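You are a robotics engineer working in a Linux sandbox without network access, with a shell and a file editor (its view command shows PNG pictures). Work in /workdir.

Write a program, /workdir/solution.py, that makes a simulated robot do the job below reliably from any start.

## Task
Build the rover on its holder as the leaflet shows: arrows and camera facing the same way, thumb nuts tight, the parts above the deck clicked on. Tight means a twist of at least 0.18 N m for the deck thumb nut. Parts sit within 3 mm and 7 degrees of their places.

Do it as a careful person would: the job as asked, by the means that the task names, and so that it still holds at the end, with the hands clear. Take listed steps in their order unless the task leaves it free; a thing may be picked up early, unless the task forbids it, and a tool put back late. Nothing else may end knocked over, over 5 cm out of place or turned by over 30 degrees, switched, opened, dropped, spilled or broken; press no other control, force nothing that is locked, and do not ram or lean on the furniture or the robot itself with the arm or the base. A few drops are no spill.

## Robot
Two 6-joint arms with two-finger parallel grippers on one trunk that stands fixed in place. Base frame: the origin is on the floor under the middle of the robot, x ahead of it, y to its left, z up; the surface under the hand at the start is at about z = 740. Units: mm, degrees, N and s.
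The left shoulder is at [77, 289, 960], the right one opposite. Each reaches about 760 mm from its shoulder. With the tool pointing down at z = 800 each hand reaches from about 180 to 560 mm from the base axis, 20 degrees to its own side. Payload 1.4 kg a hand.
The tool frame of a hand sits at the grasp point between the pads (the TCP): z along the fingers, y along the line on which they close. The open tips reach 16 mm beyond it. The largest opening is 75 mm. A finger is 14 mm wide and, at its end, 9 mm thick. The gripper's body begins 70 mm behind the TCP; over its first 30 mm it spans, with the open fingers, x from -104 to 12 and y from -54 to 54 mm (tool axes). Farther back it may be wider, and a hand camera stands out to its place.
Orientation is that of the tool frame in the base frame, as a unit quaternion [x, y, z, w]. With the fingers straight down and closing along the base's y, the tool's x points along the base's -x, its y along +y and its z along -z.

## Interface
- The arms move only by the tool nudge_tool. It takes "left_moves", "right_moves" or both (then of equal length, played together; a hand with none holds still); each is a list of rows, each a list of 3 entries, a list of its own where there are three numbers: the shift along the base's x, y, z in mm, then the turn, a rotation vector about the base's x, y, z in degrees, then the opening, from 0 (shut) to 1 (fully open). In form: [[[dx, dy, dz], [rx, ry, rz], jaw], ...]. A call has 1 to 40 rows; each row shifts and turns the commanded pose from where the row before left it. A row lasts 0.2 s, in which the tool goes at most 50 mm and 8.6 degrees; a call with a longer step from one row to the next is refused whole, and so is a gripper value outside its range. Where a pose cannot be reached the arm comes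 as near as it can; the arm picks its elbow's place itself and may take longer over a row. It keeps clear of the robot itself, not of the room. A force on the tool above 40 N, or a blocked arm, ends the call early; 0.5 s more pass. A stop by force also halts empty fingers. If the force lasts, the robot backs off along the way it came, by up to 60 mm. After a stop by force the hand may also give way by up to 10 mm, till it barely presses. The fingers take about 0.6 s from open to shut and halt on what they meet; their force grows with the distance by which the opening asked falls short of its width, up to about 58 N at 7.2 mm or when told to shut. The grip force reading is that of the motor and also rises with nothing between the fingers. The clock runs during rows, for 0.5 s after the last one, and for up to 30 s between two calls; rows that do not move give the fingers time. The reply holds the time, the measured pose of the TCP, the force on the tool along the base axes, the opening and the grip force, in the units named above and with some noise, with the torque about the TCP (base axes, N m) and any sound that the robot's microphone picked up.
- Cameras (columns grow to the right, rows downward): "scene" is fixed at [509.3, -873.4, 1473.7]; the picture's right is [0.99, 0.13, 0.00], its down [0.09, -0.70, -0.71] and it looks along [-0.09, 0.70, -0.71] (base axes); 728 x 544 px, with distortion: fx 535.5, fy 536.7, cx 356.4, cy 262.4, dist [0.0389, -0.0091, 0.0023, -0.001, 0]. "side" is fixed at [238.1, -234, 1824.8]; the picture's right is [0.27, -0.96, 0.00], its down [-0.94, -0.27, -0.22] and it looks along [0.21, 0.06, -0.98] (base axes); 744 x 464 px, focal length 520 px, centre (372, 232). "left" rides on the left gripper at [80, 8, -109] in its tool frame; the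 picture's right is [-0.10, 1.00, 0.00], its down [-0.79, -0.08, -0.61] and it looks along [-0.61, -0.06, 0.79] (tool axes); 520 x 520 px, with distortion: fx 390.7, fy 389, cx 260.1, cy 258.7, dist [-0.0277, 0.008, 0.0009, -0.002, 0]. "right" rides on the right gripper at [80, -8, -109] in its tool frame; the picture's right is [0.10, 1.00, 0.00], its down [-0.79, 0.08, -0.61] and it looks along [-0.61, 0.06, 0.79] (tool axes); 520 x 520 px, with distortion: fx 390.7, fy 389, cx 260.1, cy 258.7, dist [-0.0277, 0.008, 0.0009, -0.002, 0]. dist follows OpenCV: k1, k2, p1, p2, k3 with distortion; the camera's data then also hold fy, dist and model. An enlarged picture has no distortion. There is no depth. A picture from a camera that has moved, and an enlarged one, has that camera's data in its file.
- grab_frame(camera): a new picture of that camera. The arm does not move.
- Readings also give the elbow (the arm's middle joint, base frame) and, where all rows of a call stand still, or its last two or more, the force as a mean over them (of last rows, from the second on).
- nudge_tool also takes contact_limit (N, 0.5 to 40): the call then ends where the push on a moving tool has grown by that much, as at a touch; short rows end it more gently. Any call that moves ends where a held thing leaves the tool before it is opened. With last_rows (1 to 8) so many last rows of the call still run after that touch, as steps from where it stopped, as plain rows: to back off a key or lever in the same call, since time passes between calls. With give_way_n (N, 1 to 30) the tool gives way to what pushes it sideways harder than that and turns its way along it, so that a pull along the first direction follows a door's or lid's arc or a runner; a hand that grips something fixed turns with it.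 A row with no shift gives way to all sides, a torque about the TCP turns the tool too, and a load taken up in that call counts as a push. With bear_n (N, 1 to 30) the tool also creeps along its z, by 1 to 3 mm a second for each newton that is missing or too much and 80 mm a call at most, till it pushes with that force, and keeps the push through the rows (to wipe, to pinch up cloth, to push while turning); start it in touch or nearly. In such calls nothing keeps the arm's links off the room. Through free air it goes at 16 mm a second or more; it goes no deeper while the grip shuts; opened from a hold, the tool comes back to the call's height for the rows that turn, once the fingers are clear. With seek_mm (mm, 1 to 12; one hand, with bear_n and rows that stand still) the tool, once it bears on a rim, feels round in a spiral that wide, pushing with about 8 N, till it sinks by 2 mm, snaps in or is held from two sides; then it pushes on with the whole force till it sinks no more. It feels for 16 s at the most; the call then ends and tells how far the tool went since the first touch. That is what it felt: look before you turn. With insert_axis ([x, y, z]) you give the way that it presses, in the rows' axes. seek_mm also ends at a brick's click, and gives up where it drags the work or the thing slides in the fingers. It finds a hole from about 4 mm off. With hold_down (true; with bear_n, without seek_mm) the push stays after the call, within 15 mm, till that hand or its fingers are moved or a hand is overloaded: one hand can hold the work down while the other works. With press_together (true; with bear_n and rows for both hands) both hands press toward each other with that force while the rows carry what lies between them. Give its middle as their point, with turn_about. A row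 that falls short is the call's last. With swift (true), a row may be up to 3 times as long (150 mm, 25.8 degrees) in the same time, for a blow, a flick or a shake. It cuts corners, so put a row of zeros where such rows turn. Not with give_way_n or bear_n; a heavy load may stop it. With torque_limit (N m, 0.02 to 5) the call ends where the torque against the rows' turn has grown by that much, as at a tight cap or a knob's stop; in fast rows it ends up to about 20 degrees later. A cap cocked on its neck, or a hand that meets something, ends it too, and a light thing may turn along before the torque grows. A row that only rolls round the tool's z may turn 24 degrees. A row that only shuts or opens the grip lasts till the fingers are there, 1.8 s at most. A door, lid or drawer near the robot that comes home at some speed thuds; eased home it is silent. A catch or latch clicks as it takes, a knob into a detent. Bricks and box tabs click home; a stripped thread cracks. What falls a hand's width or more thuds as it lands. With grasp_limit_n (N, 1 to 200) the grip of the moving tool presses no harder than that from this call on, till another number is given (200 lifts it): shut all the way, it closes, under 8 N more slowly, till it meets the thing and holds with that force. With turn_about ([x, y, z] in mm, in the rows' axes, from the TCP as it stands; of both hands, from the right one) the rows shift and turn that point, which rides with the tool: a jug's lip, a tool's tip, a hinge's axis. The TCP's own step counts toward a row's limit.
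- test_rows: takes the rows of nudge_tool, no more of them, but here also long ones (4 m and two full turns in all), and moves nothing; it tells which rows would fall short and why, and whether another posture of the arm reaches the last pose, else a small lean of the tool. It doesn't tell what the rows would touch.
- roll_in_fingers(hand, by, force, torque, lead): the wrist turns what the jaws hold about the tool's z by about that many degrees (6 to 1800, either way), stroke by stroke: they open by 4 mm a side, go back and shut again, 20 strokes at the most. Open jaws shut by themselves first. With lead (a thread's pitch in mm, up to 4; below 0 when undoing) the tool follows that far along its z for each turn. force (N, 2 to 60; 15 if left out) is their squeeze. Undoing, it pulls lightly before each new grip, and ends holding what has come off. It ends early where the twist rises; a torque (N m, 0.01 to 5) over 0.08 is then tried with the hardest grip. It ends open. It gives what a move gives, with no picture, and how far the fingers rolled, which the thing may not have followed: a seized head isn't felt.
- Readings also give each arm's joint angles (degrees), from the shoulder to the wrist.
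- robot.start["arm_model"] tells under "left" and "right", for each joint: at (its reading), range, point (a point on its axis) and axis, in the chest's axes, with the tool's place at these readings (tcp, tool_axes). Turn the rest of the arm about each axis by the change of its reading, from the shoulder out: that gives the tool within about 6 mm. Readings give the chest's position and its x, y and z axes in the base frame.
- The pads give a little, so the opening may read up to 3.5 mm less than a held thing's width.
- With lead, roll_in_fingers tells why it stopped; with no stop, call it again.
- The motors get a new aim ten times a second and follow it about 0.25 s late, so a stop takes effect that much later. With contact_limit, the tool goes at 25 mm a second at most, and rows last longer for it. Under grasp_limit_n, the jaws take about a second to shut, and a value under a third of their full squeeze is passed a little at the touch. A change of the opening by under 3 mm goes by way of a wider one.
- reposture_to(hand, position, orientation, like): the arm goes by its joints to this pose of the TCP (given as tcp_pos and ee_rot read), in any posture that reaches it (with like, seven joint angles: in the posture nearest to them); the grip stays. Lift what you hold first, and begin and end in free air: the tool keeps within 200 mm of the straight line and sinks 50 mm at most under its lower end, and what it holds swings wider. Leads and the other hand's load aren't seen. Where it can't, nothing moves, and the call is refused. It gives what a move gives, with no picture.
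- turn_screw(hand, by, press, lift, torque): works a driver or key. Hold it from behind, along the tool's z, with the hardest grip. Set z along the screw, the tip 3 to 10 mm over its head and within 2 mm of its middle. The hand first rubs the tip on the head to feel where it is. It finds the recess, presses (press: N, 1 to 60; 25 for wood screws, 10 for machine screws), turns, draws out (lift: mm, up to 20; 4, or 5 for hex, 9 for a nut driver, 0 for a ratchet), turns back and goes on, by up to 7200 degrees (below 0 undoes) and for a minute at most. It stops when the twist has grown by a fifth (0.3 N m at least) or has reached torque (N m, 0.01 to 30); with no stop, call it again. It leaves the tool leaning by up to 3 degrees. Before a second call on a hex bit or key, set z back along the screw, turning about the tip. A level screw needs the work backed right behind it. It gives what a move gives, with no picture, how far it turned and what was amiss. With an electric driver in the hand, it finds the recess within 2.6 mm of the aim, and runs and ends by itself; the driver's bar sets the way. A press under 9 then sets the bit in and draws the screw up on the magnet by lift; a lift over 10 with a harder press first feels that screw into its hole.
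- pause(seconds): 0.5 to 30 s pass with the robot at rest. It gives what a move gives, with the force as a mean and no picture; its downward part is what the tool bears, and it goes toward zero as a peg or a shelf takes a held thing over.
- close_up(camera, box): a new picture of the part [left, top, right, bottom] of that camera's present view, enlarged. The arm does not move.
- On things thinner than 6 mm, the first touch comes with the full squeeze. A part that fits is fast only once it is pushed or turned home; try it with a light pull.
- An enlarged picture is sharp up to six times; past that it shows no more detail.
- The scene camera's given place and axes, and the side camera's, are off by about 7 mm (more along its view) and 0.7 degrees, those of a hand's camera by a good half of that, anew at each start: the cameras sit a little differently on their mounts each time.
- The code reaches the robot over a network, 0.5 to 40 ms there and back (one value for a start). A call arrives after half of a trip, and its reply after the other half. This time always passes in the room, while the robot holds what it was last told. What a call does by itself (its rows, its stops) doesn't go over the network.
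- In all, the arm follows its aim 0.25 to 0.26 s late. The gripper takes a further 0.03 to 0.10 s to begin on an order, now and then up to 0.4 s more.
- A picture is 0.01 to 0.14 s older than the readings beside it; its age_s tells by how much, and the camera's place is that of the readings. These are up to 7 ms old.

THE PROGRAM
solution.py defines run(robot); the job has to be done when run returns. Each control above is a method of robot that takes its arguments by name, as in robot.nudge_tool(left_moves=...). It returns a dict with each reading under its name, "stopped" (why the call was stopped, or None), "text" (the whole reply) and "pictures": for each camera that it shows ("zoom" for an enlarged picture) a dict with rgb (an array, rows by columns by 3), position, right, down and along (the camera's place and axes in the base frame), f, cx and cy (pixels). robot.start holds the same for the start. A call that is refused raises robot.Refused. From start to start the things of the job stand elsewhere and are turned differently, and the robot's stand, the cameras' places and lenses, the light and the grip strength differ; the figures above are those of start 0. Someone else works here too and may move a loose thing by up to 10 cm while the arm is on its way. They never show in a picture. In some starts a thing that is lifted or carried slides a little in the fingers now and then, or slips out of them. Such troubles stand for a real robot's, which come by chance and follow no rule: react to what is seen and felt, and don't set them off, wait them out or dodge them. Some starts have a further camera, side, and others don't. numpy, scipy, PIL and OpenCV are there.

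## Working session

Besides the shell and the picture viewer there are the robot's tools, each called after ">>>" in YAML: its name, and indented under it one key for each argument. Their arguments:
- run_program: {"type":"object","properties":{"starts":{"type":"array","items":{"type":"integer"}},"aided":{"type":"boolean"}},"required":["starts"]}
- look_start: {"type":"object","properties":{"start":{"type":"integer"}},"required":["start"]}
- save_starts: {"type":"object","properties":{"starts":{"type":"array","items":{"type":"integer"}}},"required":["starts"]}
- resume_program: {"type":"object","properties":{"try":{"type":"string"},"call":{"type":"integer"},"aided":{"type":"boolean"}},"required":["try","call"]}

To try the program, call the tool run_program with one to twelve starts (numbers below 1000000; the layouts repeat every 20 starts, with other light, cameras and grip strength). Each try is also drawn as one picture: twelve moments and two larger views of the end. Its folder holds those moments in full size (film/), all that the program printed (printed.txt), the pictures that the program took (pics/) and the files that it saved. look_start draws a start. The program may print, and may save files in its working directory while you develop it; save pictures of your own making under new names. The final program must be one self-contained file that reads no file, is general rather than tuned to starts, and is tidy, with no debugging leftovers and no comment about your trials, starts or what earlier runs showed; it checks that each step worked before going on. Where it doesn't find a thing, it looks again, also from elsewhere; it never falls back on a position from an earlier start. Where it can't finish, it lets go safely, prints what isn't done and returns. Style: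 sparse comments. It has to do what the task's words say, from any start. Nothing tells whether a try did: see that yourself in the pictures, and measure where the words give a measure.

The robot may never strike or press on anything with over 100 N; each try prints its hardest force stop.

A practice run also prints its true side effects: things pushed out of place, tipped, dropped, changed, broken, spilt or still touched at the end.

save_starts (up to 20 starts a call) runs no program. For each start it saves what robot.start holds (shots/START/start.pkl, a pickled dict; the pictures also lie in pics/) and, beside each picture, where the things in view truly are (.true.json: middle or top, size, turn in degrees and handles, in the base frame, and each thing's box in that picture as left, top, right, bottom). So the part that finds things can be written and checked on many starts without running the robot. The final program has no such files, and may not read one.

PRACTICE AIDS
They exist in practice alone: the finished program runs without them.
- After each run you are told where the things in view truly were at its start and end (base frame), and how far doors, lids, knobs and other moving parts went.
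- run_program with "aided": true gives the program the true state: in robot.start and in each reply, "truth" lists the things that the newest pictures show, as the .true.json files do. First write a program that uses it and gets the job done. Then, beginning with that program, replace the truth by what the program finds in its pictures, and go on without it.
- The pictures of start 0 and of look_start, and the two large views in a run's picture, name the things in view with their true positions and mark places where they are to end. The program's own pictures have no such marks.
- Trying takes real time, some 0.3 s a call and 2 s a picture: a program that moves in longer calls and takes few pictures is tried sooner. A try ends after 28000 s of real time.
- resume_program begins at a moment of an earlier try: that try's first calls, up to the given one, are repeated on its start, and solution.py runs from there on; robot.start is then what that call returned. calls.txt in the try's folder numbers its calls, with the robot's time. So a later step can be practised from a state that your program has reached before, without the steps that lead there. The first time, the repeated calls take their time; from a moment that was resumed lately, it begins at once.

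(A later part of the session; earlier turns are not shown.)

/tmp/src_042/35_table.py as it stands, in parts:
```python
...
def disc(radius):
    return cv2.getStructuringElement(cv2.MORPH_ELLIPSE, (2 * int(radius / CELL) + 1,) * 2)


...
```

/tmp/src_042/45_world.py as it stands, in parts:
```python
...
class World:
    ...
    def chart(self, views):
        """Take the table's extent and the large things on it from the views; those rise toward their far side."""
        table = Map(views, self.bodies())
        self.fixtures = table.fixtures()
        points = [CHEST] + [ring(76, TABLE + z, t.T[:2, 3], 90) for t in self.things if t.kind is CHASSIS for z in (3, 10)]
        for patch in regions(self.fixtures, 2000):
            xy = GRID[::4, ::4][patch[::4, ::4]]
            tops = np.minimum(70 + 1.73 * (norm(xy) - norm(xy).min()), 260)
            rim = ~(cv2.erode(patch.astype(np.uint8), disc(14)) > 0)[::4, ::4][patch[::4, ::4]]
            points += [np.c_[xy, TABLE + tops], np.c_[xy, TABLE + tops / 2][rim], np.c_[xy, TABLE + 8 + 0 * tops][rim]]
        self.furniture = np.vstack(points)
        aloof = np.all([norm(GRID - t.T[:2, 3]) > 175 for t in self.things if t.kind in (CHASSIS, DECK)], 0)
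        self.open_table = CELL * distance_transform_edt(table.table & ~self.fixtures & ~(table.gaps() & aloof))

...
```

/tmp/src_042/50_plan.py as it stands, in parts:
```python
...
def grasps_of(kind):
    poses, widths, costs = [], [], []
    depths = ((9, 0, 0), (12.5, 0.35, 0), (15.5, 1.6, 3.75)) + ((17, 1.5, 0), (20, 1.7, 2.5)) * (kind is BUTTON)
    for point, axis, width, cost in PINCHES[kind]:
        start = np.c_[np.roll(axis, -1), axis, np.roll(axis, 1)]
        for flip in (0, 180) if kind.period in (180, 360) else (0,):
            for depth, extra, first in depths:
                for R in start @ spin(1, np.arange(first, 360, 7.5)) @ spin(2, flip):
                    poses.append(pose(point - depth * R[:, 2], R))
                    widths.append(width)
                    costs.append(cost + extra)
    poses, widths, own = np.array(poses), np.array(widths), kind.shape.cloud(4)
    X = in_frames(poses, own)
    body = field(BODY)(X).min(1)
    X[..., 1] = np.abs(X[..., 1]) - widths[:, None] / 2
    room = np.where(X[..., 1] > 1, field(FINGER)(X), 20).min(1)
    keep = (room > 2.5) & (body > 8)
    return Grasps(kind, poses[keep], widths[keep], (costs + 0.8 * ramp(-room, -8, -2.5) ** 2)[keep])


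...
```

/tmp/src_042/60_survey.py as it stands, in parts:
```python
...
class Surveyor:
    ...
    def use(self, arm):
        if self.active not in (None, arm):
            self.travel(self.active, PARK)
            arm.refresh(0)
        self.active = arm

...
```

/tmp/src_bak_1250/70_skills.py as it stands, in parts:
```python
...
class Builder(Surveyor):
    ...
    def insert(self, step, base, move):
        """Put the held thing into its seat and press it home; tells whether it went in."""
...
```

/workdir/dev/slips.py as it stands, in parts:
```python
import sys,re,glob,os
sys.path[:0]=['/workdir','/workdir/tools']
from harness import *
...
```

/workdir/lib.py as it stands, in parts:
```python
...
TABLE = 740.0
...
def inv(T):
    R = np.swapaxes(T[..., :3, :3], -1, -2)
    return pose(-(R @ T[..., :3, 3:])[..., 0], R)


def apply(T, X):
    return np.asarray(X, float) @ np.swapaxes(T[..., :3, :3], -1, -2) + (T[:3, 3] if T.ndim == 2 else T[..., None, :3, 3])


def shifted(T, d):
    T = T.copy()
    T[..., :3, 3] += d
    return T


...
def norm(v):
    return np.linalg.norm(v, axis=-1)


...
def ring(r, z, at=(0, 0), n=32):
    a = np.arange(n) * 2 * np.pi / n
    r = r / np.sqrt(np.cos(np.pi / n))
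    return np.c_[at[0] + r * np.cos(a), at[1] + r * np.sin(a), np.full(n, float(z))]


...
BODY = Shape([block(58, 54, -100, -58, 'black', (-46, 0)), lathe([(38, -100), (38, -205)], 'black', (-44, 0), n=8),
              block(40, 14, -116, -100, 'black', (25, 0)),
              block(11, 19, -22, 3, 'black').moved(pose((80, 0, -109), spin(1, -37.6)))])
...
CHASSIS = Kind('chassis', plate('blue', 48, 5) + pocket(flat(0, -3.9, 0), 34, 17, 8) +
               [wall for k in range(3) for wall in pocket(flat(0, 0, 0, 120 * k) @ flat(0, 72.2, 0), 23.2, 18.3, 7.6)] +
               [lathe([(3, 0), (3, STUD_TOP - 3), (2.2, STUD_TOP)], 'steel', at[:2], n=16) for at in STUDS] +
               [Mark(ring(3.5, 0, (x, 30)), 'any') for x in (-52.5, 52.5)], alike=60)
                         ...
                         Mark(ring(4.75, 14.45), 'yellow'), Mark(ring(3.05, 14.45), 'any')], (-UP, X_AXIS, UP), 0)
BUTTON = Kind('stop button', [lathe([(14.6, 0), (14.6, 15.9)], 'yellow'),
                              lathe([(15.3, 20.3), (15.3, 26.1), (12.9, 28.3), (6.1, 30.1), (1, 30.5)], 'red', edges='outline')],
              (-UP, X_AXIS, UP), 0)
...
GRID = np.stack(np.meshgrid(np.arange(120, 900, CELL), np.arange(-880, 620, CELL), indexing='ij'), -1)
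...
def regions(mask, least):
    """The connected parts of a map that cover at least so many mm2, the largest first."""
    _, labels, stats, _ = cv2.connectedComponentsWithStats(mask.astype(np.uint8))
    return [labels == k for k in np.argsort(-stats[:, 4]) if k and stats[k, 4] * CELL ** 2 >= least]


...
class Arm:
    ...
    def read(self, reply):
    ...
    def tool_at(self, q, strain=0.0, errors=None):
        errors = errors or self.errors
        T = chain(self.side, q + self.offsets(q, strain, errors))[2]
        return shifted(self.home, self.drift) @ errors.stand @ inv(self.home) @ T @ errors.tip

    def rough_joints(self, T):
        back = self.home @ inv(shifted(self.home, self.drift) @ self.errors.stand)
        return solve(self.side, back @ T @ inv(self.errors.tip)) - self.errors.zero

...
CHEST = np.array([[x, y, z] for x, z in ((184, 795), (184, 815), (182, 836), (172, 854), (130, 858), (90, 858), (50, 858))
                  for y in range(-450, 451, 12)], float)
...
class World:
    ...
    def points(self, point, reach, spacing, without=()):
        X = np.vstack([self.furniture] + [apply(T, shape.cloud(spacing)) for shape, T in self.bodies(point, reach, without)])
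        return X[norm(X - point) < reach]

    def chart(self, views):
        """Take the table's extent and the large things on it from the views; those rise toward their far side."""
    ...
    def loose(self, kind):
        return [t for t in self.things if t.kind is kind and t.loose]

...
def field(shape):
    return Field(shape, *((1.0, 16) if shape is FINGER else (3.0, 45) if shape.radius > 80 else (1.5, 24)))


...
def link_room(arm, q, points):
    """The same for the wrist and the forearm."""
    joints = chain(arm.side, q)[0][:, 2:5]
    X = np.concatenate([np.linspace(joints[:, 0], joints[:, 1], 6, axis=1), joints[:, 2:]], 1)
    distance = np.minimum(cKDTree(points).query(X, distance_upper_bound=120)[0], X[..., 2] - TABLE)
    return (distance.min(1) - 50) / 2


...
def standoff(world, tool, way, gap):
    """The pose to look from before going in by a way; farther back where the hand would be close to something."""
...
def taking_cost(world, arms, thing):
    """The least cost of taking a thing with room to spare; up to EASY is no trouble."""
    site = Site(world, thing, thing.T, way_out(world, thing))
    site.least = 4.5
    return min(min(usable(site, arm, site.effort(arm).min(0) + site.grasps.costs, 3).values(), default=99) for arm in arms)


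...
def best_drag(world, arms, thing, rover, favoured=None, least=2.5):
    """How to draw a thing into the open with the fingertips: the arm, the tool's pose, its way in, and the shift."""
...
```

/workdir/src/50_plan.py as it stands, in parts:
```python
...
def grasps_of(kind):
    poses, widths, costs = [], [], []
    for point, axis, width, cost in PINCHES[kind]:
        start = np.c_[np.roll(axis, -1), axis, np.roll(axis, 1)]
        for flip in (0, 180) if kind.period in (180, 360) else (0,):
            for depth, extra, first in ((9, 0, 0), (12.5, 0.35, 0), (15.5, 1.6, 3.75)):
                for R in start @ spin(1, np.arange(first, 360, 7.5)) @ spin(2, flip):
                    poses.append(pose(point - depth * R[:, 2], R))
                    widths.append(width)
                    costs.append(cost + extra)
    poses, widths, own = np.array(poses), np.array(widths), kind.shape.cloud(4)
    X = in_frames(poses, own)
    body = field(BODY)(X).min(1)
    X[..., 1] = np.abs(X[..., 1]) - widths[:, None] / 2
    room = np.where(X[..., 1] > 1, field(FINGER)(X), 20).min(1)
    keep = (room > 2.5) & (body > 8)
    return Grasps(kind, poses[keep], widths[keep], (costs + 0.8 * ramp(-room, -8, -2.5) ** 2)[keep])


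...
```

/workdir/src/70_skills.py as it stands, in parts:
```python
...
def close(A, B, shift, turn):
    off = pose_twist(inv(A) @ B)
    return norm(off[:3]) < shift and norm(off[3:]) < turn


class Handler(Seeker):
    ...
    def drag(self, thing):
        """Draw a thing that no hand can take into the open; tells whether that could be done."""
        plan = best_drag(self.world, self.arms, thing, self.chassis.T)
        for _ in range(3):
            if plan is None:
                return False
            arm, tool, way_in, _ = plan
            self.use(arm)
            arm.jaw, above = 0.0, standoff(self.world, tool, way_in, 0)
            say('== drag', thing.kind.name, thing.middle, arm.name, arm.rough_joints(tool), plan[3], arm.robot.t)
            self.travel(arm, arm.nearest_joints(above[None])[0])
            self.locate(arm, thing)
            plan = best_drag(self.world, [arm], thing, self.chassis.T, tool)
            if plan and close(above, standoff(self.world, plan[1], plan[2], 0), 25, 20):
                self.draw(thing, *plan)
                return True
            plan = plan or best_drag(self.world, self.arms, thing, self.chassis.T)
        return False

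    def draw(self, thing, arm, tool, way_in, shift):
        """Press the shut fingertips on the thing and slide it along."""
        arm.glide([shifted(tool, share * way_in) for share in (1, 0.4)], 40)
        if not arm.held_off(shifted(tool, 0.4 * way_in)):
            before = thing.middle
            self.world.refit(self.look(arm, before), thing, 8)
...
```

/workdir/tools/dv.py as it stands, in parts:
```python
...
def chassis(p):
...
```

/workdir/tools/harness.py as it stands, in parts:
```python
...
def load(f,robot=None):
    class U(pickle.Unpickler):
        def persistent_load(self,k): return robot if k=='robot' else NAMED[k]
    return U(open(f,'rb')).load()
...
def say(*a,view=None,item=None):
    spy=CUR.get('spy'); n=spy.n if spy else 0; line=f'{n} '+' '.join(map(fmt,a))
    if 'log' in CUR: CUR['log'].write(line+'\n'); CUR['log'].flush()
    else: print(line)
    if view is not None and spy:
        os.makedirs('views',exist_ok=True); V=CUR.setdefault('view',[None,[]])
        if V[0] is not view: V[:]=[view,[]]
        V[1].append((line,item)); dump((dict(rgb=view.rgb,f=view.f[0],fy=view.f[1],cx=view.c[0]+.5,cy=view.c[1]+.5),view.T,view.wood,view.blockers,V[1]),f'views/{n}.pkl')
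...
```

```bash
cd /workdir; for s in 223 243 263 283 303 238 258 278; do echo "-- $s"; grep -E "== drag|== aside|pressed|dragged|RESULT|FAILED|LOST|held off|closed" runs/043_start$s/say.txt | sed -E 's/\.[0-9]+( |\]|$)/\1/g; s/stop button//; s/driver //' | cut -c1-120 | tr '\n' '|'; echo; done; ls runs/043_start283; grep -i -m3 "moving\|went\|button" runs/043_start223/printed.txt | cut -c1-200
```

```text
-- 223
61 == drag  [742 -564 755] right [-26 82 40 -6 85 56] [-77 20 0] 132|67 pressed [-1 -2 -0]|68 dragged [-73 33 -2] [-69 40 0]|70 RESULT True [-78 38 3] [-0 0 1]|70 == drag  [664 -525 758] right [-20 61 71 5 77 -105] [-77 20 0] 149|76 pressed [1 -1 0]|77 dragged [-75 24 1] [-77 20 0]|79 RESULT True [-79 28 -1] [-0 -0 1]|79 == drag  [584 -497 757] right [-18 63 53 49 87 -108] [-56 56 0] 168|86 pressed [7 -2 1]|87 dragged [-50 51 2] [-56 56 0]|89 RESULT True [-52 49 -1] [-0 -0 1]|
-- 243
61 == drag  [733 -549 755] right [-21 81 42 -5 107 68] [-77 20 0] 132|67 pressed [2 -2 8]|69 RESULT True [-2 -4 1] [-0 0 1]|69 == drag  [730 -554 756] right [-21 81 41 -5 106 68] [-77 20 0] 146|71 == drag  [730 -552 758] right [-26 83 37 -4 85 56] [-77 20 0] 149|77 pressed [0 -0 -1]|78 dragged [-77 21 -3] [-77 20 0]|80 RESULT True [-84 29 3] [-0 0 1]|80 == drag  [645 -524 759] right [-21 68 51 18 102 43] [-69 40 0] 165|87 pressed [2 -0 -0]|88 dragged [-69 34 -0] [-69 40 0]|90 RESULT True [-70 32 -1] [-0 0 1]|
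-- 263
61 == drag  [743 -566 755] right [-20 79 46 -7 107 69] [-77 20 0] 138|67 pressed [8 -1 16]|69 RESULT True [-2 -4 0] [0 -0 1]|69 == drag  [740 -570 755] right [-24 82 37 -3 87 27] [-77 20 0] 153|75 pressed [1 -1 3]|76 dragged [-75 23 -0] [-77 20 0]|78 RESULT True [-80 27 1] [-0 -0 1]|78 == drag  [659 -543 757] right [-21 67 52 17 102 43] [-69 40 0] 170|85 pressed [2 -1 0]|86 dragged [-69 32 -0] [-69 40 0]|88 RESULT True [-68 32 -0] [-0 0 1]|
-- 283
61 == drag  [729 -554 755] right [-21 80 42 -5 106 67] [-77 20 0] 137|67 pressed [5 -1 12]|69 RESULT True [-2 0 0] [0 0 1]|69 == drag  [727 -554 755] right [-27 82 39 -5 84 55] [-69 40 0] 152|71 == drag  [727 -552 757] right [-21 79 44 -6 106 67] [-77 20 0] 155|73 == drag  [726 -552 757] right [-22 79 44 -6 106 67] [-77 20 0] 159|75 RESULT False [-3 3 3] [-0 0 1]|75 == drag  [724 -550 758] right [-23 82 36 -1 87 27] [-77 20 0] 162|77 == drag  [729 -553 758] right [-20 81 41 -5 107 68] [-80 0 0] 167|80 == drag  [726 -553 757] right [-22 79 44 -6 105 67] [-77 20 0] 172|82 RESULT False [-0 -0 0] [-0 -0 1]|
-- 303
61 == drag  [750 -563 755] right [-25 85 33 -2 86 56] [-77 20 0] 138|63 == drag  [743 -561 754] right [-25 82 40 -6 86 56] [-77 20 0] 142|69 pressed [2 1 -0]|70 dragged [-76 26 -0] [-77 20 0]|72 RESULT True [-92 29 0] [-0 0 1]|72 == drag  [657 -534 755] right [-21 66 54 17 103 43] [-69 40 0] 158|78 pressed [3 1 0]|79 dragged [-71 36 0] [-69 40 0]|81 RESULT True [-72 33 -0] [-0 0 1]|81 == drag  [585 -500 755] right [-18 62 55 48 87 -108] [-56 56 0] 173|88 pressed [3 -3 1]|89 dragged [-53 48 2] [-56 56 0]|91 RESULT True [-50 44 -0] [-0 -0 1]|
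-- 238
72 == aside thumb nut [345 -49 746] right 1 [432 -352 740] 157|82 closed -2|89 == drag board [299 -208 748] right [-15 30 139 18 37 -66] [-0 -80 0] 194|95 pressed [-0 1 -0]|96 dragged [0 -77 -0] [-0 -80 0]|
-- 258
60 == aside thumb nut [347 -49 747] right 1 [432 -352 740] 116|70 closed -1|77 == drag board [299 -209 748] right [-5 15 164 -25 77 69] [20 -77 0] 165|83 pressed [7 0 3]|84 dragged [27 -75 3] [20 -77 0]|86 == aside board [330 -277 748] right 1 [528 -400 740] 184|95 closed -1|
-- 278
60 == aside thumb nut [345 -50 747] right 1 [504 -328 740] 114|72 closed -1|79 == drag board [300 -208 749] right [-15 31 138 18 37 -67] [20 -77 0] 170|86 pressed [-0 0 -0]|87 dragged [-0 -77 -1] [-0 -80 0]|
calls.pkl
calls.txt
ck59.pkl
ck69.pkl
ck75.pkl
film
film.png
pics
printed.txt
say.txt
solution.py
views
```

```bash
cd /workdir && cat > /tmp/d3.py <<'E'
from harness import *
for s,n in ((243,66),(263,66),(283,66),(223,66),(243,76),(263,74),(303,68)):
    log=load(f'runs/043_start{s}/calls.pkl'); import glob
    ck=sorted(int(f.split('ck')[-1][:-4]) for f in glob.glob(f'runs/043_start{s}/ck*.pkl')); job=load(f'runs/043_start{s}/ck{[c for c in ck if c<n][-1]}.pkl')
    arm=[a for a in job.arms if a.name=='right'][0]; w=job.world; th=w.loose(BUTTON)[0]
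    r=[l for l in log if l[0]==n][0][3]; arm.read(r); T=arm.tool_at(arm.q)
    P=apply(T,BODY.points); k=np.argmin(P[:,2]); F=w.points(T[:3,3],400,5,[th]); d=field(BODY)(apply(inv(T),F)); j=np.argmin(d)
    print(s,n,arm.q.round(),'F',arm.force,'tq',arm.torque,'x',T[:3,0].round(2),'lowest body',BODY.points[k].round(),(P[k,2]-740).round(1),'near',d[j].round(),F[j].round(),apply(inv(T),F[j]).round(), 'link',link_room(arm,arm.q[None],F).round())
E
./py /tmp/d3.py; S=390 ./py tools/zs.py 243:67 263:67 283:67 223:67; ls runs/043_start263/film
```

```text
243 66 [-21.  78.  46.  -8. 107.  69.] F [-6.7  1.3  3.3] tq [0.2  0.09 0.19] x [ 0.38  0.82 -0.43] lowest body [ 12. -54. -58.] 37.2 near 15.0 [ 672. -400.  846.] [  76.   18. -146.] link [20.]
263 66 [-21.  79.  44. -10. 107.  69.] F [-6.8  1.1  4.5] tq [0.37 0.13 0.24] x [ 0.39  0.82 -0.43] lowest body [ 12. -54. -58.] 39.6 near 19.0 [ 684. -472.  870.] [  19.   26. -128.] link [19.]
283 66 [-21.  78.  45.  -9. 107.  69.] F [-7.4  1.9  2.4] tq [0.25 0.1  0.23] x [ 0.39  0.82 -0.43] lowest body [ 12. -54. -58.] 38.2 near 17.0 [ 672. -400.  847.] [  74.   17. -146.] link [22.]
223 66 [-27.  81.  41.  -7.  85.  56.] F [-6.4  2.4  1.7] tq [0.01 0.04 0.  ] x [ 0.08  0.89 -0.44] lowest body [ 12. -54. -58.] 28.8 near 28.0 [ 552. -560.  835.] [ -25.  -64. -182.] link [7.]
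243 76 [-26.  82.  39.  -6.  86.  56.] F [-6.4  3.4  2.4] tq [0.05 0.01 0.03] x [ 0.08  0.89 -0.45] lowest body [ 12. -54. -58.] 29.7 near 30.0 [ 541. -543.  835.] [ -29.  -67. -180.] link [12.]
263 74 [-24.  82.  36.  -4.  87.  28.] F [-3.3  2.   1.7] tq [0.03 0.1  0.  ] x [-0.2   0.61 -0.77] lowest body [ 102.  -19. -120.] 18.5 near 23.0 [ 684. -472.  870.] [   7.   72. -114.] link [20.]
303 68 [-26.  81.  41.  -9.  85.  56.] F [-6.7  3.1  2.2] tq [-0.01  0.03 -0.03] x [ 0.07  0.89 -0.44] lowest body [ 12. -54. -58.] 25.1 near 28.0 [ 550. -550.  835.] [ -25.  -63. -188.] link [7.]
00_0s.png
01_13s.png
02_32s.png
03_44s.png
04_57s.png
05_68s.png
06_91s.png
07_103s.png
08_116s.png
09_148s.png
10_178s.png
11_191s.png
```

View /workdir/v/a.png

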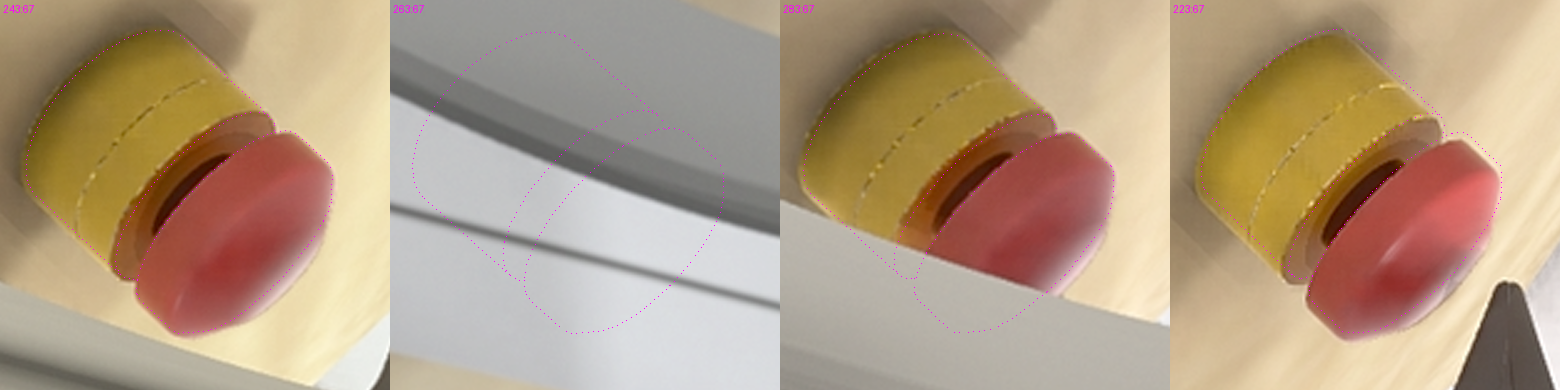

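```bash
cd /workdir && grep -n "CELL\b.*=\|^GRID\|def disc" -A1 src/35_table.py | head -12; cat > /tmp/e.py <<'E'
import sys; sys.path.insert(0,'/workdir/tools'); from ed import *
f='src/45_world.py'
sub(f,"""            rim = ~(cv2.erode(patch.astype(np.uint8), disc(14)) > 0)[::4, ::4][patch[::4, ::4]]
            points += [np.c_[xy, TABLE + tops], np.c_[xy, TABLE + tops / 2][rim], np.c_[xy, TABLE + 8 + 0 * tops][rim]]
""","""            rim = ~(cv2.erode(patch.astype(np.uint8), disc(14)) > 0)[::4, ::4][patch[::4, ::4]]
            points.append(np.c_[xy, TABLE + tops])
            points += [np.c_[xy, TABLE + z + 0 * tops][rim & (z < tops - 12)] for z in (8, 38, 66, 100, 140, 190)]
""")
f='src/70_skills.py'
sub(f,"""            arm, tool, way_in, _ = plan
            self.use(arm)
            arm.jaw, above = 0.0, standoff(self.world, tool, way_in, 0)
""","""            arm, tool, way_in, shift = plan
            self.use(arm)
            arm.jaw, above, before = 0.0, standoff(self.world, tool, way_in, 0), thing.middle
""")
sub(f,"""            if plan and close(above, standoff(self.world, plan[1], plan[2], 0), 25, 20):
                self.draw(thing, *plan)
                return True
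            plan = plan or best_drag(self.world, self.arms, thing, self.chassis.T)
        return False
""","""            if plan and close(above, standoff(self.world, plan[1], plan[2], 0), 25, 20):
                break
            if norm(thing.middle - before) < 5:
                plan = arm, shifted(tool, thing.middle - before), way_in, shift
                break
            plan = plan or best_drag(self.world, self.arms, thing, self.chassis.T)
        else:
            return False
        self.draw(thing, *plan)
        return True
""")
E
python3 /tmp/e.py; cat dev/worlds.py | head -40; cat src/60_survey.py src/65_seek.py
```

```text
3:CELL = 3.0
4:GRID = np.stack(np.meshgrid(np.arange(120, 900, CELL), np.arange(-880, 620, CELL), indexing='ij'), -1)
5-SHOULDERS = np.array([[60, 300], [60, -300]])
--
9:def disc(radius):
10-    return cv2.getStructuringElement(cv2.MORPH_ELLIPSE, (2 * int(radius / CELL) + 1,) * 2)
--
16:    return [labels == k for k in np.argsort(-stats[:, 4]) if k and stats[k, 4] * CELL ** 2 >= least]
17-
from harness import *
from dv import KIND,true_pose,mont
from lay import truth
sys.path.insert(0,'dev'); from stock import frame,draw,CH
import glob
def world(s):
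    own=True
    if os.path.exists(f'/tmp/w{s}.pkl'): b=load(f'/tmp/w{s}.pkl')
    elif os.path.exists(f'runs/033_start{s}/ck56.pkl'): b=load(f'runs/033_start{s}/ck56.pkl')
    else: b=load('/tmp/w1.pkl'); own=False
    w=b.world; b.__class__=Job; b.fitted={}; b.held=None
    c=CH.get(s%20,(450,-130,-90))
    if not own:
        F=frame(1,b); w.things=[b.chassis]; w.furniture=CHEST; w.doubts=[]; b.chassis.T=F@flat(c[0],c[1],768,c[2])@flat(0,4,0)
        w.open_table=CELL*distance_transform_edt((GRID[...,0]>175)&(GRID[...,0]<850)&(GRID[...,1]>-700)&(GRID[...,1]<480))
    elif abs(wrap(yaw_of(b.chassis.T)-c[2]))>20: b.chassis.T=b.chassis.T@flat(0,0,0,round(wrap(c[2]-yaw_of(b.chassis.T))/60)*60)
    F=frame(s,b); b.chassis.T[2,3]=CHASSIS_TOP
    for th in list(w.things):
        if th.loose and not [t for t in truth(s) if KIND.get(t['name']) is th.kind and norm(apply(F,t['centre'])-th.middle)<18]: w.things.remove(th)
    for t in truth(s):
        k=KIND.get(t['name'])
        if k in PINCHES and not [th for th in w.things if th.kind is k and norm(apply(F,t['centre'])-th.middle)<18]: w.things.append(Thing(k,F@true_pose(t)))
    for th in w.things:
        th.failures=[]; th.misses=0
        if th.loose and th.kind is not DRIVE or th.kind is REST: th.T[2,3]+=TABLE-apply(th.T,th.shape.points)[:,2].min()
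    return b
if __name__=='__main__':
    ims=[]
    for s in range(20):
        b=world(s); ims.append(cv2.resize(draw(b)[20:,40:-40],None,fx=.6,fy=.6,interpolation=cv2.INTER_AREA))
        print(s,[(t.kind.name[-6:],'far',int(norm(t.middle[:2]-SHOULDERS).min()),int(t.middle[1])) for t in b.world.things if t.loose and norm(t.middle[:2]-SHOULDERS).min()>675],
          [(t.kind.name[-6:],'near',int(norm(t.middle[:2]-b.chassis.T[:2,3]))) for t in b.world.things if t.loose and norm(t.middle[:2]-b.chassis.T[:2,3])<150])
    mont(ims,'v/a.png',4,labels=[str(s) for s in range(20)])
# ---------------------------------------------------------------- looking over the table

PARK = np.array([-30, 5, 100, 75, 90, -30.0])


class Unfinished(Exception):
    pass


def stance(arm, turn, reach, height, slant):
    place = pose([60, -300 * arm.side, 0]) @ flat(0, 0, 0, arm.side * turn)
    return solve(arm.side, place @ pose((reach, 0, height), spin(1, 180 - slant)))


def spread(choices, count, first):
    """Some joint angles that differ widely, in an order that makes short moves."""
    weights = np.array([1, 1, 1, 1.5, 1.5, 0.7])
    chosen = [choices[np.argmin(norm((choices - first) * weights))]]
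    while len(chosen) < count:
        chosen.append(choices[np.argmax(np.min([norm((choices - q) * weights) for q in chosen], 0))])
    ordered = [chosen.pop(0)]
    while chosen:
        ordered.append(chosen.pop(int(np.argmin([norm((q - ordered[-1]) * weights) for q in chosen]))))
    return ordered


class Shot:
    """A picture kept with the arm's readings, so that it can be placed again once the arm is better known."""

    def __init__(self, arm, point=None, radius=None):
        self.arm, self.picture = arm, arm.snap(point, radius)
        self.q, self.strain, self.gap = arm.q.copy(), arm.strain(), round(arm.gap)

    def view(self):
        tool = self.arm.tool_at(self.q, self.strain)
        return View(self.picture, tool @ self.arm.camera, self.arm.wood, [(hand_shape(self.gap), tool)])


class Surveyor:
    """Finds the things, and how the arms differ from their readings."""

    def __init__(self, robot):
        self.arms, self.world = [Arm(robot, 'left'), Arm(robot, 'right')], World()
        self.active = self.chassis = self.held = self.hold = self.sure_hold = None
        self.fitted, self.dropped = {}, set()

    def use(self, arm):
        if self.active not in (None, arm):
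            self.travel(self.active, PARK)
            arm.refresh(0)
        self.active = arm

    def travel(self, arm, q):
        self.use(arm)
        arm.refresh()
        q = np.clip(q, LOWER + [1, 1, 3, 1, 1, 1], UPPER - 1)
        way, arm.drift = route(self.world, arm, q, self.held, self.hold), np.zeros(3)
        return arm.go(way, 150 if self.held else 200, hold=3)

    def sweep(self, arm, shift=0.0):
        """Pictures along a near arc and then a far one, which stays over the table that the near one showed."""
        shots, first = [], -38 if arm.side > 0 else -12
        for turn in np.linspace(first, 45, 3) + shift:
            self.travel(arm, stance(arm, turn, 270, 1015, 0))
            shots.append(Shot(arm))
        if arm.wood is None:
            arm.wood = wood_hue([shot.picture for shot in shots])
            self.find_fingers(shots[0])
        table = ConvexHull(np.vstack([GRID[Map([shot.view() for shot in shots]).table], CHEST[:, :2], [[300, 300], [300, -300]]]))
        for turn in np.linspace(50, first, 4 if arm.side > 0 else 3) + shift:
            for reach in (380, 320, 260):
                q = stance(arm, turn, reach, 1060, 20)
                if (apply(arm.tool_at(q), BODY.points)[:, :2] @ table.equations[:, :2].T + table.equations[:, 2]).max() < 15:
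                    break
            self.travel(arm, q)
            shots.append(Shot(arm))
        return shots

    @staticmethod
    def find_fingers(shot):
        arm, hand = shot.arm, hand_shape(shot.gap)
        view, nominal = View(shot.picture, np.eye(4), arm.wood), inv(arm.mount)
        T = slide(view, Shape(hand.solids[:4]), [nominal], 10, level=False)[0]
        fit = refine(view, hand, T, information(T, 4, 0.25, about=arm.mount[:3, 3]), nominal)
        if fit.found > 0.6:
            arm.camera = inv(fit.T)

    def roomy(self, arm, choices, least=14):
        """Those of the joint angles at which hand and arm are well clear of everything."""
        points = self.world.points(np.array([400, 0, 800]), 1000, 12)
        tools = arm.tool_at(choices)
        room = np.minimum(hand_room(tools, SPAN, points, points), link_room(arm, choices, points))
        return choices[room > least]

    def calibrate(self, arm):
        """Look at the chassis from several sides; its first sighting fixes the frame for both arms."""
        centre = self.chassis.T[:3, 3]
        choices = np.vstack([arm.vantages(centre, distance, rise=5) for distance in (260, 320)])
        choices = self.roomy(arm, choices[arm.tool_at(choices)[:, 2, 3] > TABLE + 160])
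        sightings, shots = [], []
        for count in (6, 5):
            for q in spread(choices, count, arm.q) if len(choices) and len(sightings) < 5 else ():
                self.travel(arm, q)
                shot = Shot(arm, centre, 150 if sightings else 170)
                shots.append(shot)
                view, T = shot.view(), self.chassis.T
                poses = [T @ flat(0, 0, 0, yaw) for yaw in (-6, -3, 0, 3, 6)]
                T = slide(view, CHASSIS.shape, poses, 45, level=False)[0]
                fit = refine(view, CHASSIS.shape, T, information(T, 10, 3), reaches=(14, 10, 8, 6, 4, 3, 2.5))
                if fit.found > 0.38 and fit.seen > 0.4:
                    sightings.append((shot.q, shot.strain, inv(view.T) @ fit.T, self.chassis.T))
                    arm.calibrate(sightings)
                    self.chassis.T = self.chassis.T @ inv(fit.T) @ by_arrow(view, CHASSIS, fit.T)
        if len(sightings) < 3:
            raise Unfinished(f'the {arm.name} camera could not make out the chassis')
        return shots

    def survey(self):
        for arm in self.arms:
            arm.synchronise()
            arm.go(PARK)
        shots = []
        for shift in (0, -14, 10):
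            shots += [shot for arm in self.arms for shot in self.sweep(arm, shift)]
            self.chassis = self.world.find_plate([shot.view() for shot in shots], CHASSIS)
            if self.chassis:
                break
        else:
            raise Unfinished('the chassis was not found')
        self.chassis.T = flat(*self.chassis.T[:2, 3], CHASSIS_TOP, yaw_of(self.chassis.T))
        self.world.find_plate([shot.view() for shot in shots], DECK)
        self.world.chart([shot.view() for shot in shots])
        for arm in self.arms[::-1]:
            shots += self.calibrate(arm)
        self.take_stock([shot.view() for shot in shots])

    def take_stock(self, views):
        world = self.world
        world.things, world.doubts = [t for t in world.things if not t.loose and t.kind is not REST], []
        if not any(t.kind is DECK for t in world.things):
            world.find_plate(views, DECK)
        world.chart(views)
        world.notice(views)
        world.find_rest(views)


# ---------------------------------------------------------------- finding things again

class Lost(Exception):
    """A part is not where it was thought to be."""

    def __init__(self, thing):
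        super().__init__(f'a {thing.kind.name} is not where it was')
        self.thing = thing


class Seeker(Surveyor):
    @property
    def plate(self):
        return self.fitted.get((DECK, 0), self.chassis)

    def look(self, arm, point=None):
        """A view; for a point near the rover, the arm's place is corrected by where the view shows the rover."""
        shot = Shot(arm)
        view = shot.view()
        if point is None or norm((point - self.plate.middle)[:2]) > 190:
            return view
        seen = self.sight(view, self.plate, pose(point), 0.5)
        if seen is None:
            return view
        arm.drift = arm.drift + point - seen[:3, 3]
        return shot.view()

    def sight(self, view, base, goal, least=0.3):
        """The goal as this arm must reach for it, going by where the view shows its base."""
        others = self.world.bodies(base.middle, 60, [base])
        prior = information(base.T, (3, 3, 2), (0.4, 0.4, 0.6), about=apply(inv(base.T), goal[:3, 3]))
        fit = refine(view, base.shape, base.T, prior, blockers=others, reaches=(12, 9, 6, 4, 3, 2.5), count=500)
        if fit.found < least + 0.15 and fit.seen > 0.05:
            T = slide(view, base.shape, [base.T], 9, others)[0]
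            other = refine(view, base.shape, T, prior, base.T, others, (9, 6, 4, 3, 2.5), 500)
            fit = max(fit, other, key=lambda f: f.found)
        say('base', pose_twist(inv(goal) @ fit.T @ inv(base.T) @ goal), fit.found, fit.seen, view=view, item=(base.shape, fit.T))
        return fit.T @ inv(base.T) @ goal if fit.found > least and fit.seen > 0.05 else None

    def peer(self, point, distance, count):
        """Views of a point from some different sides."""
        for arm in sorted(self.arms, key=lambda a: norm(a.home[:3, 3] - point) - 150 * (a is self.active)):
            choices = arm.vantages(point, distance, slants=(10, 25, 40, 52), rise=13)
            choices = choices[arm.tool_at(choices)[:, 2, 3] > TABLE + 0.4 * distance]
            if len(choices) and len(choices := self.roomy(arm, choices)):
                for q in spread(choices, count, arm.q):
                    self.travel(arm, q)
                    yield self.look(arm, point)
                return

    def check_rover(self):
        if all(self.sight(view, self.plate, self.plate.T) is None for view in self.peer(self.plate.middle, 300, 4)):
            raise Unfinished('the rover is no longer on its holder')

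    def lose(self, thing):
        self.world.things.remove(thing)
        if clearance(thing.kind, thing.T) > 9 or thing.failures:
            self.dropped.add(thing.kind)
        return Lost(thing)

    def may_topple(self, kind):
        return kind in self.dropped or kind not in (NUT, BOARD)

    def locate(self, arm, thing):
        """Look at a thing and at its neighbours."""
        world, view = self.world, self.look(arm, thing.middle)
        fit = world.refit(view, thing, 16)
        if not confirming(fit) and (fit.seen > 0.25 or fit.wooden > 0.7):
            floor = TABLE + max(clearance(thing.kind, grounded(thing.kind, thing.T)), 0)
            others = world.bodies(thing.middle, 130, [thing])
            other = search(view, thing.kind, thing.middle, 30, others, self.may_topple(thing.kind) or thing.failures, floor)
            say('search', other.found, other.match, other.seen, view=view, item=(thing.shape, other.T))
            if convincing(other):
                thing.T = other.T
            elif fit.seen > 0.45 or fit.wooden > 0.7 or thing.misses:
                raise self.lose(thing)
        world.review(view, [t for t in world.near(thing.middle, 70, [thing]) if t.loose or t.kind is REST])

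    def find_lens(self, thing):
        """The camera looks much alike from front and back: view it from several sides until one way round clearly wins."""
        poses, others, lead = [thing.T, thing.T @ flat(0, 0, 0, 180)], self.world.bodies(thing.middle, 110, [thing]), 0
        for view in self.peer(thing.middle, 230, 5):
            fits = [settle(view, CAMERA, slide(view, thing.shape, [grounded(CAMERA, T)], 14, others)[0], others) for T in poses]
            lead += (fits[0].score - fits[1].score) * any(map(confirming, fits))
            say('lens', fits[0].score, fits[1].score, view=view, item=(thing.shape, fits[0].T))
            if abs(lead) > 0.25:
                break
        thing.T = poses[int(lead < 0)]

    def hunting_views(self, kind, last):
        """Views of ever less likely places for a missing part."""
        if last is not None:
            yield from self.peer(np.r_[last[:2], TABLE], 340, 3)
        for shift in (-10, 8):
            doubts = [spot for spot in self.world.doubts if spot[2][kind.colour] > 0.12]
            for place, _, _ in sorted(doubts, key=lambda spot: -spot[2][kind.colour])[:5]:
                yield from self.peer(np.r_[place, TABLE], 240, 1)
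            for arm in self.arms:
                yield from (shot.view() for shot in self.sweep(arm, shift))
            for way in range(shift, 360 + shift, 60):
                yield from self.peer(apply(self.chassis.T, spin(2, way) @ [110, 0, -28]), 280, 1)

    def hunt(self, kind, count, last=None):
        """Look round until so many loose parts of the kind are known; tells whether they are."""
        world, views = self.world, []
        for view in self.hunting_views(kind, last):
            views.append(view)
            say('hunt', kind.name, view=view)
            world.review(view, [t for t in world.near(view.T[:3, 3], 400) if t.loose], [kind] * self.may_topple(kind))
            if kind is DECK:
                world.find_plate(views[-3:], DECK)
            elif kind in self.dropped and len(world.loose(kind)) < count:
                world.notice_aloft(view, kind, self.plate)
            if len(world.loose(kind)) >= count:
                return True
        return False
```

```bash
cd /workdir && cat > /tmp/d4.py <<'E'
import glob,re,numpy as np
rows=[]
for f in sorted(glob.glob('runs/03[7-9]*/say.txt')+glob.glob('runs/04[02]*/say.txt')):
    L=open(f).read().split('\n')
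    for i,l in enumerate(L):
        m=re.match(r'\d+ == (aside )?([a-z ]+) \[(\S+) (\S+) (\S+)\] (left|right) (?:seat \S+ )?(\S+)',l)
        if not m or m.group(2).startswith('drag'): continue
        x,y=float(m.group(3)),float(m.group(4)); r=np.hypot(x-60,y-(300 if m.group(6)=='left' else -300))
        res='no'
        for k in L[i+1:]:
            if ' == ' in k: break
            c=re.match(r'\d+ closed (\S+)',k)
            if c: res='ok' if -4.5<float(c.group(1))<3 else 'EMPTY'; break
        rows.append((f.split('/')[1],m.group(2),r,float(m.group(7)),res))
print(len(rows))
for lo,hi in ((0,550),(550,620),(620,660),(660,690),(690,800)):
    S=[r for r in rows if lo<=r[2]<hi]; print(lo,hi,len(S),{k:sum(r[4]==k for r in S) for k in('ok','no','EMPTY')})
for r in rows:
    if r[2]>675 or r[4]=='EMPTY': print(r[0][:3]+':'+r[0][9:],r[1][-6:],int(r[2]),r[3],r[4],end=' | ')
E
python3 /tmp/d4.py; cat > /tmp/d2.py <<'E'
from harness import *
def refurnish(w):
    points=[CHEST]+[ring(76, TABLE + z, t.T[:2, 3], 90) for t in w.things if t.kind is CHASSIS for z in (3, 10)]
    for patch in regions(w.fixtures, 2000):
        xy = GRID[::4, ::4][patch[::4, ::4]]
        tops = np.minimum(70 + 1.73 * (norm(xy) - norm(xy).min()), 260)
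        rim = ~(cv2.erode(patch.astype(np.uint8), disc(14)) > 0)[::4, ::4][patch[::4, ::4]]
        points.append(np.c_[xy, TABLE + tops])
        points += [np.c_[xy, TABLE + z + 0 * tops][rim & (z < tops - 12)] for z in (8, 38, 66, 100, 140, 190)]
    n=len(w.furniture); w.furniture=np.vstack(points); return n,len(w.furniture)
if __name__=='__main__':
  print()
  for s in (223,243,263,283,303):
    import glob; job=load(sorted(glob.glob(f'runs/043_start{s}/ck*.pkl'))[0]); w=job.world; th=w.loose(BUTTON)[0]; n=refurnish(w)
    r=best_drag(w,job.arms,th,job.chassis.T)
    if r: arm,tool,way,shift=r; print(s,n,arm.rough_joints(tool).round(),(apply(tool,[0,0,16])-th.T[:3,3]).round(1),shift,taking_cost(w,job.arms,th))
    else: print(s,None)
E
./py /tmp/d2.py
```

```text
1132
0 550 859 {'ok': 754, 'no': 102, 'EMPTY': 3}
550 620 176 {'ok': 140, 'no': 36, 'EMPTY': 0}
620 660 50 {'ok': 43, 'no': 7, 'EMPTY': 0}
660 690 30 {'ok': 18, 'no': 12, 'EMPTY': 0}
690 800 17 {'ok': 10, 'no': 6, 'EMPTY': 1}
037:143  drive 524 0.86 EMPTY | 037:143 button 711 8.68 no | 037:152 spacer 470 9.29 EMPTY | 037:153  drive 689 5.86 no | 037:153  drive 689 6.33 no | 037:153  drive 691 7.02 no | 037:153  drive 721 6.54 ok | 037:158 spacer 686 5.33 ok | 037:159 button 690 4.72 no | 037:159 button 691 6.82 no | 037:159 button 689 6.9 no | 038:163 button 736 8.65 ok | 038:170 mast 712 5.51 ok | 039:180  drive 707 8.25 ok | 039:183 button 731 9.77 ok | 039:197  drive 690 5.22 ok | 040:182 mast 680 4.01 ok | 040:184  drive 704 6.27 ok | 040:193  drive 689 5.77 ok | 042:200  drive 709 8.17 ok | 042:203 button 710 10.57 EMPTY | 042:203 button 714 11.61 no | 042:203 button 714 12.31 no | 042:213  drive 691 6.26 ok | 042:215 spacer 677 3.39 ok | 042:218  drive 465 1.01 EMPTY | 042:218 spacer 686 6.39 ok | 042:219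 button 687 5.18 ok | 042:290 mb nut 676 8.97 no | 042:290 mb nut 677 10.78 no | 042:290 mast 723 7.95 ok | 
223 (1793, 2216) [-26.  82.  41.  -6.  85.  56.] [12.7 -8.4 39.1] [-77.27  20.71   0.  ] 99
243 (1822, 2276) [-26.  85.  35.  -4.  85.  56.] [13.9 -5.6 39.1] [-77.27  20.71   0.  ] 99
263 (1743, 2059) [-26.  83.  39.  -6.  85.  57.] [12.1 -9.1 39.1] [-77.27  20.71   0.  ] 7.802642657598699
283 (1792, 2116) [-26.  85.  35.  -3.  85.  56.] [13.1 -4.1 39.4] [-77.27  20.71   0.  ] 99
303 (1791, 2170) [-26.  83.  37.  -5.  86.  56.] [ 9.8 -8.3 39.7] [-77.27  20.71   0.  ] 99
```

```bash
cd /workdir && cat > /tmp/e.py <<'E'
import sys; sys.path.insert(0,'/workdir/tools'); from ed import *
f='src/50_plan.py'
sub(f,"    poses, widths, costs = [], [], []\n","""    poses, widths, costs = [], [], []
    depths = ((9, 0, 0), (12.5, 0.35, 0)) + ((15.5, 1.6, 3.75),) * (kind is not BUTTON)
""")
sub(f,"for depth, extra, first in ((9, 0, 0), (12.5, 0.35, 0), (15.5, 1.6, 3.75)):","for depth, extra, first in depths:")
E
python3 /tmp/e.py; (./py dev/fake.py 3 19 7 10 4 8 2>&1 | cut -c1-250); cp /tmp/stub.py solution.py; tools/build.sh
```

```text
3 19 14s | 3s |; button drag [-77.  21.]
19 20 10s | 0s |; button drag [-69. -40.];  board drag [-57.  57.]
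7 21 8s camera>r4.1; | 0s |;  drive c4.9;  drive drag [-77.  21.];  drive c7.9
10 24 14s | 0s |; mb nut drag [-69.  40.]; mb nut c6.9; mast c6.8
4 18 11s | 1s |; attery c4.5;  drive c6.2; mb nut c5.5
8 19 15s | 1s |;  drive c5.3
```

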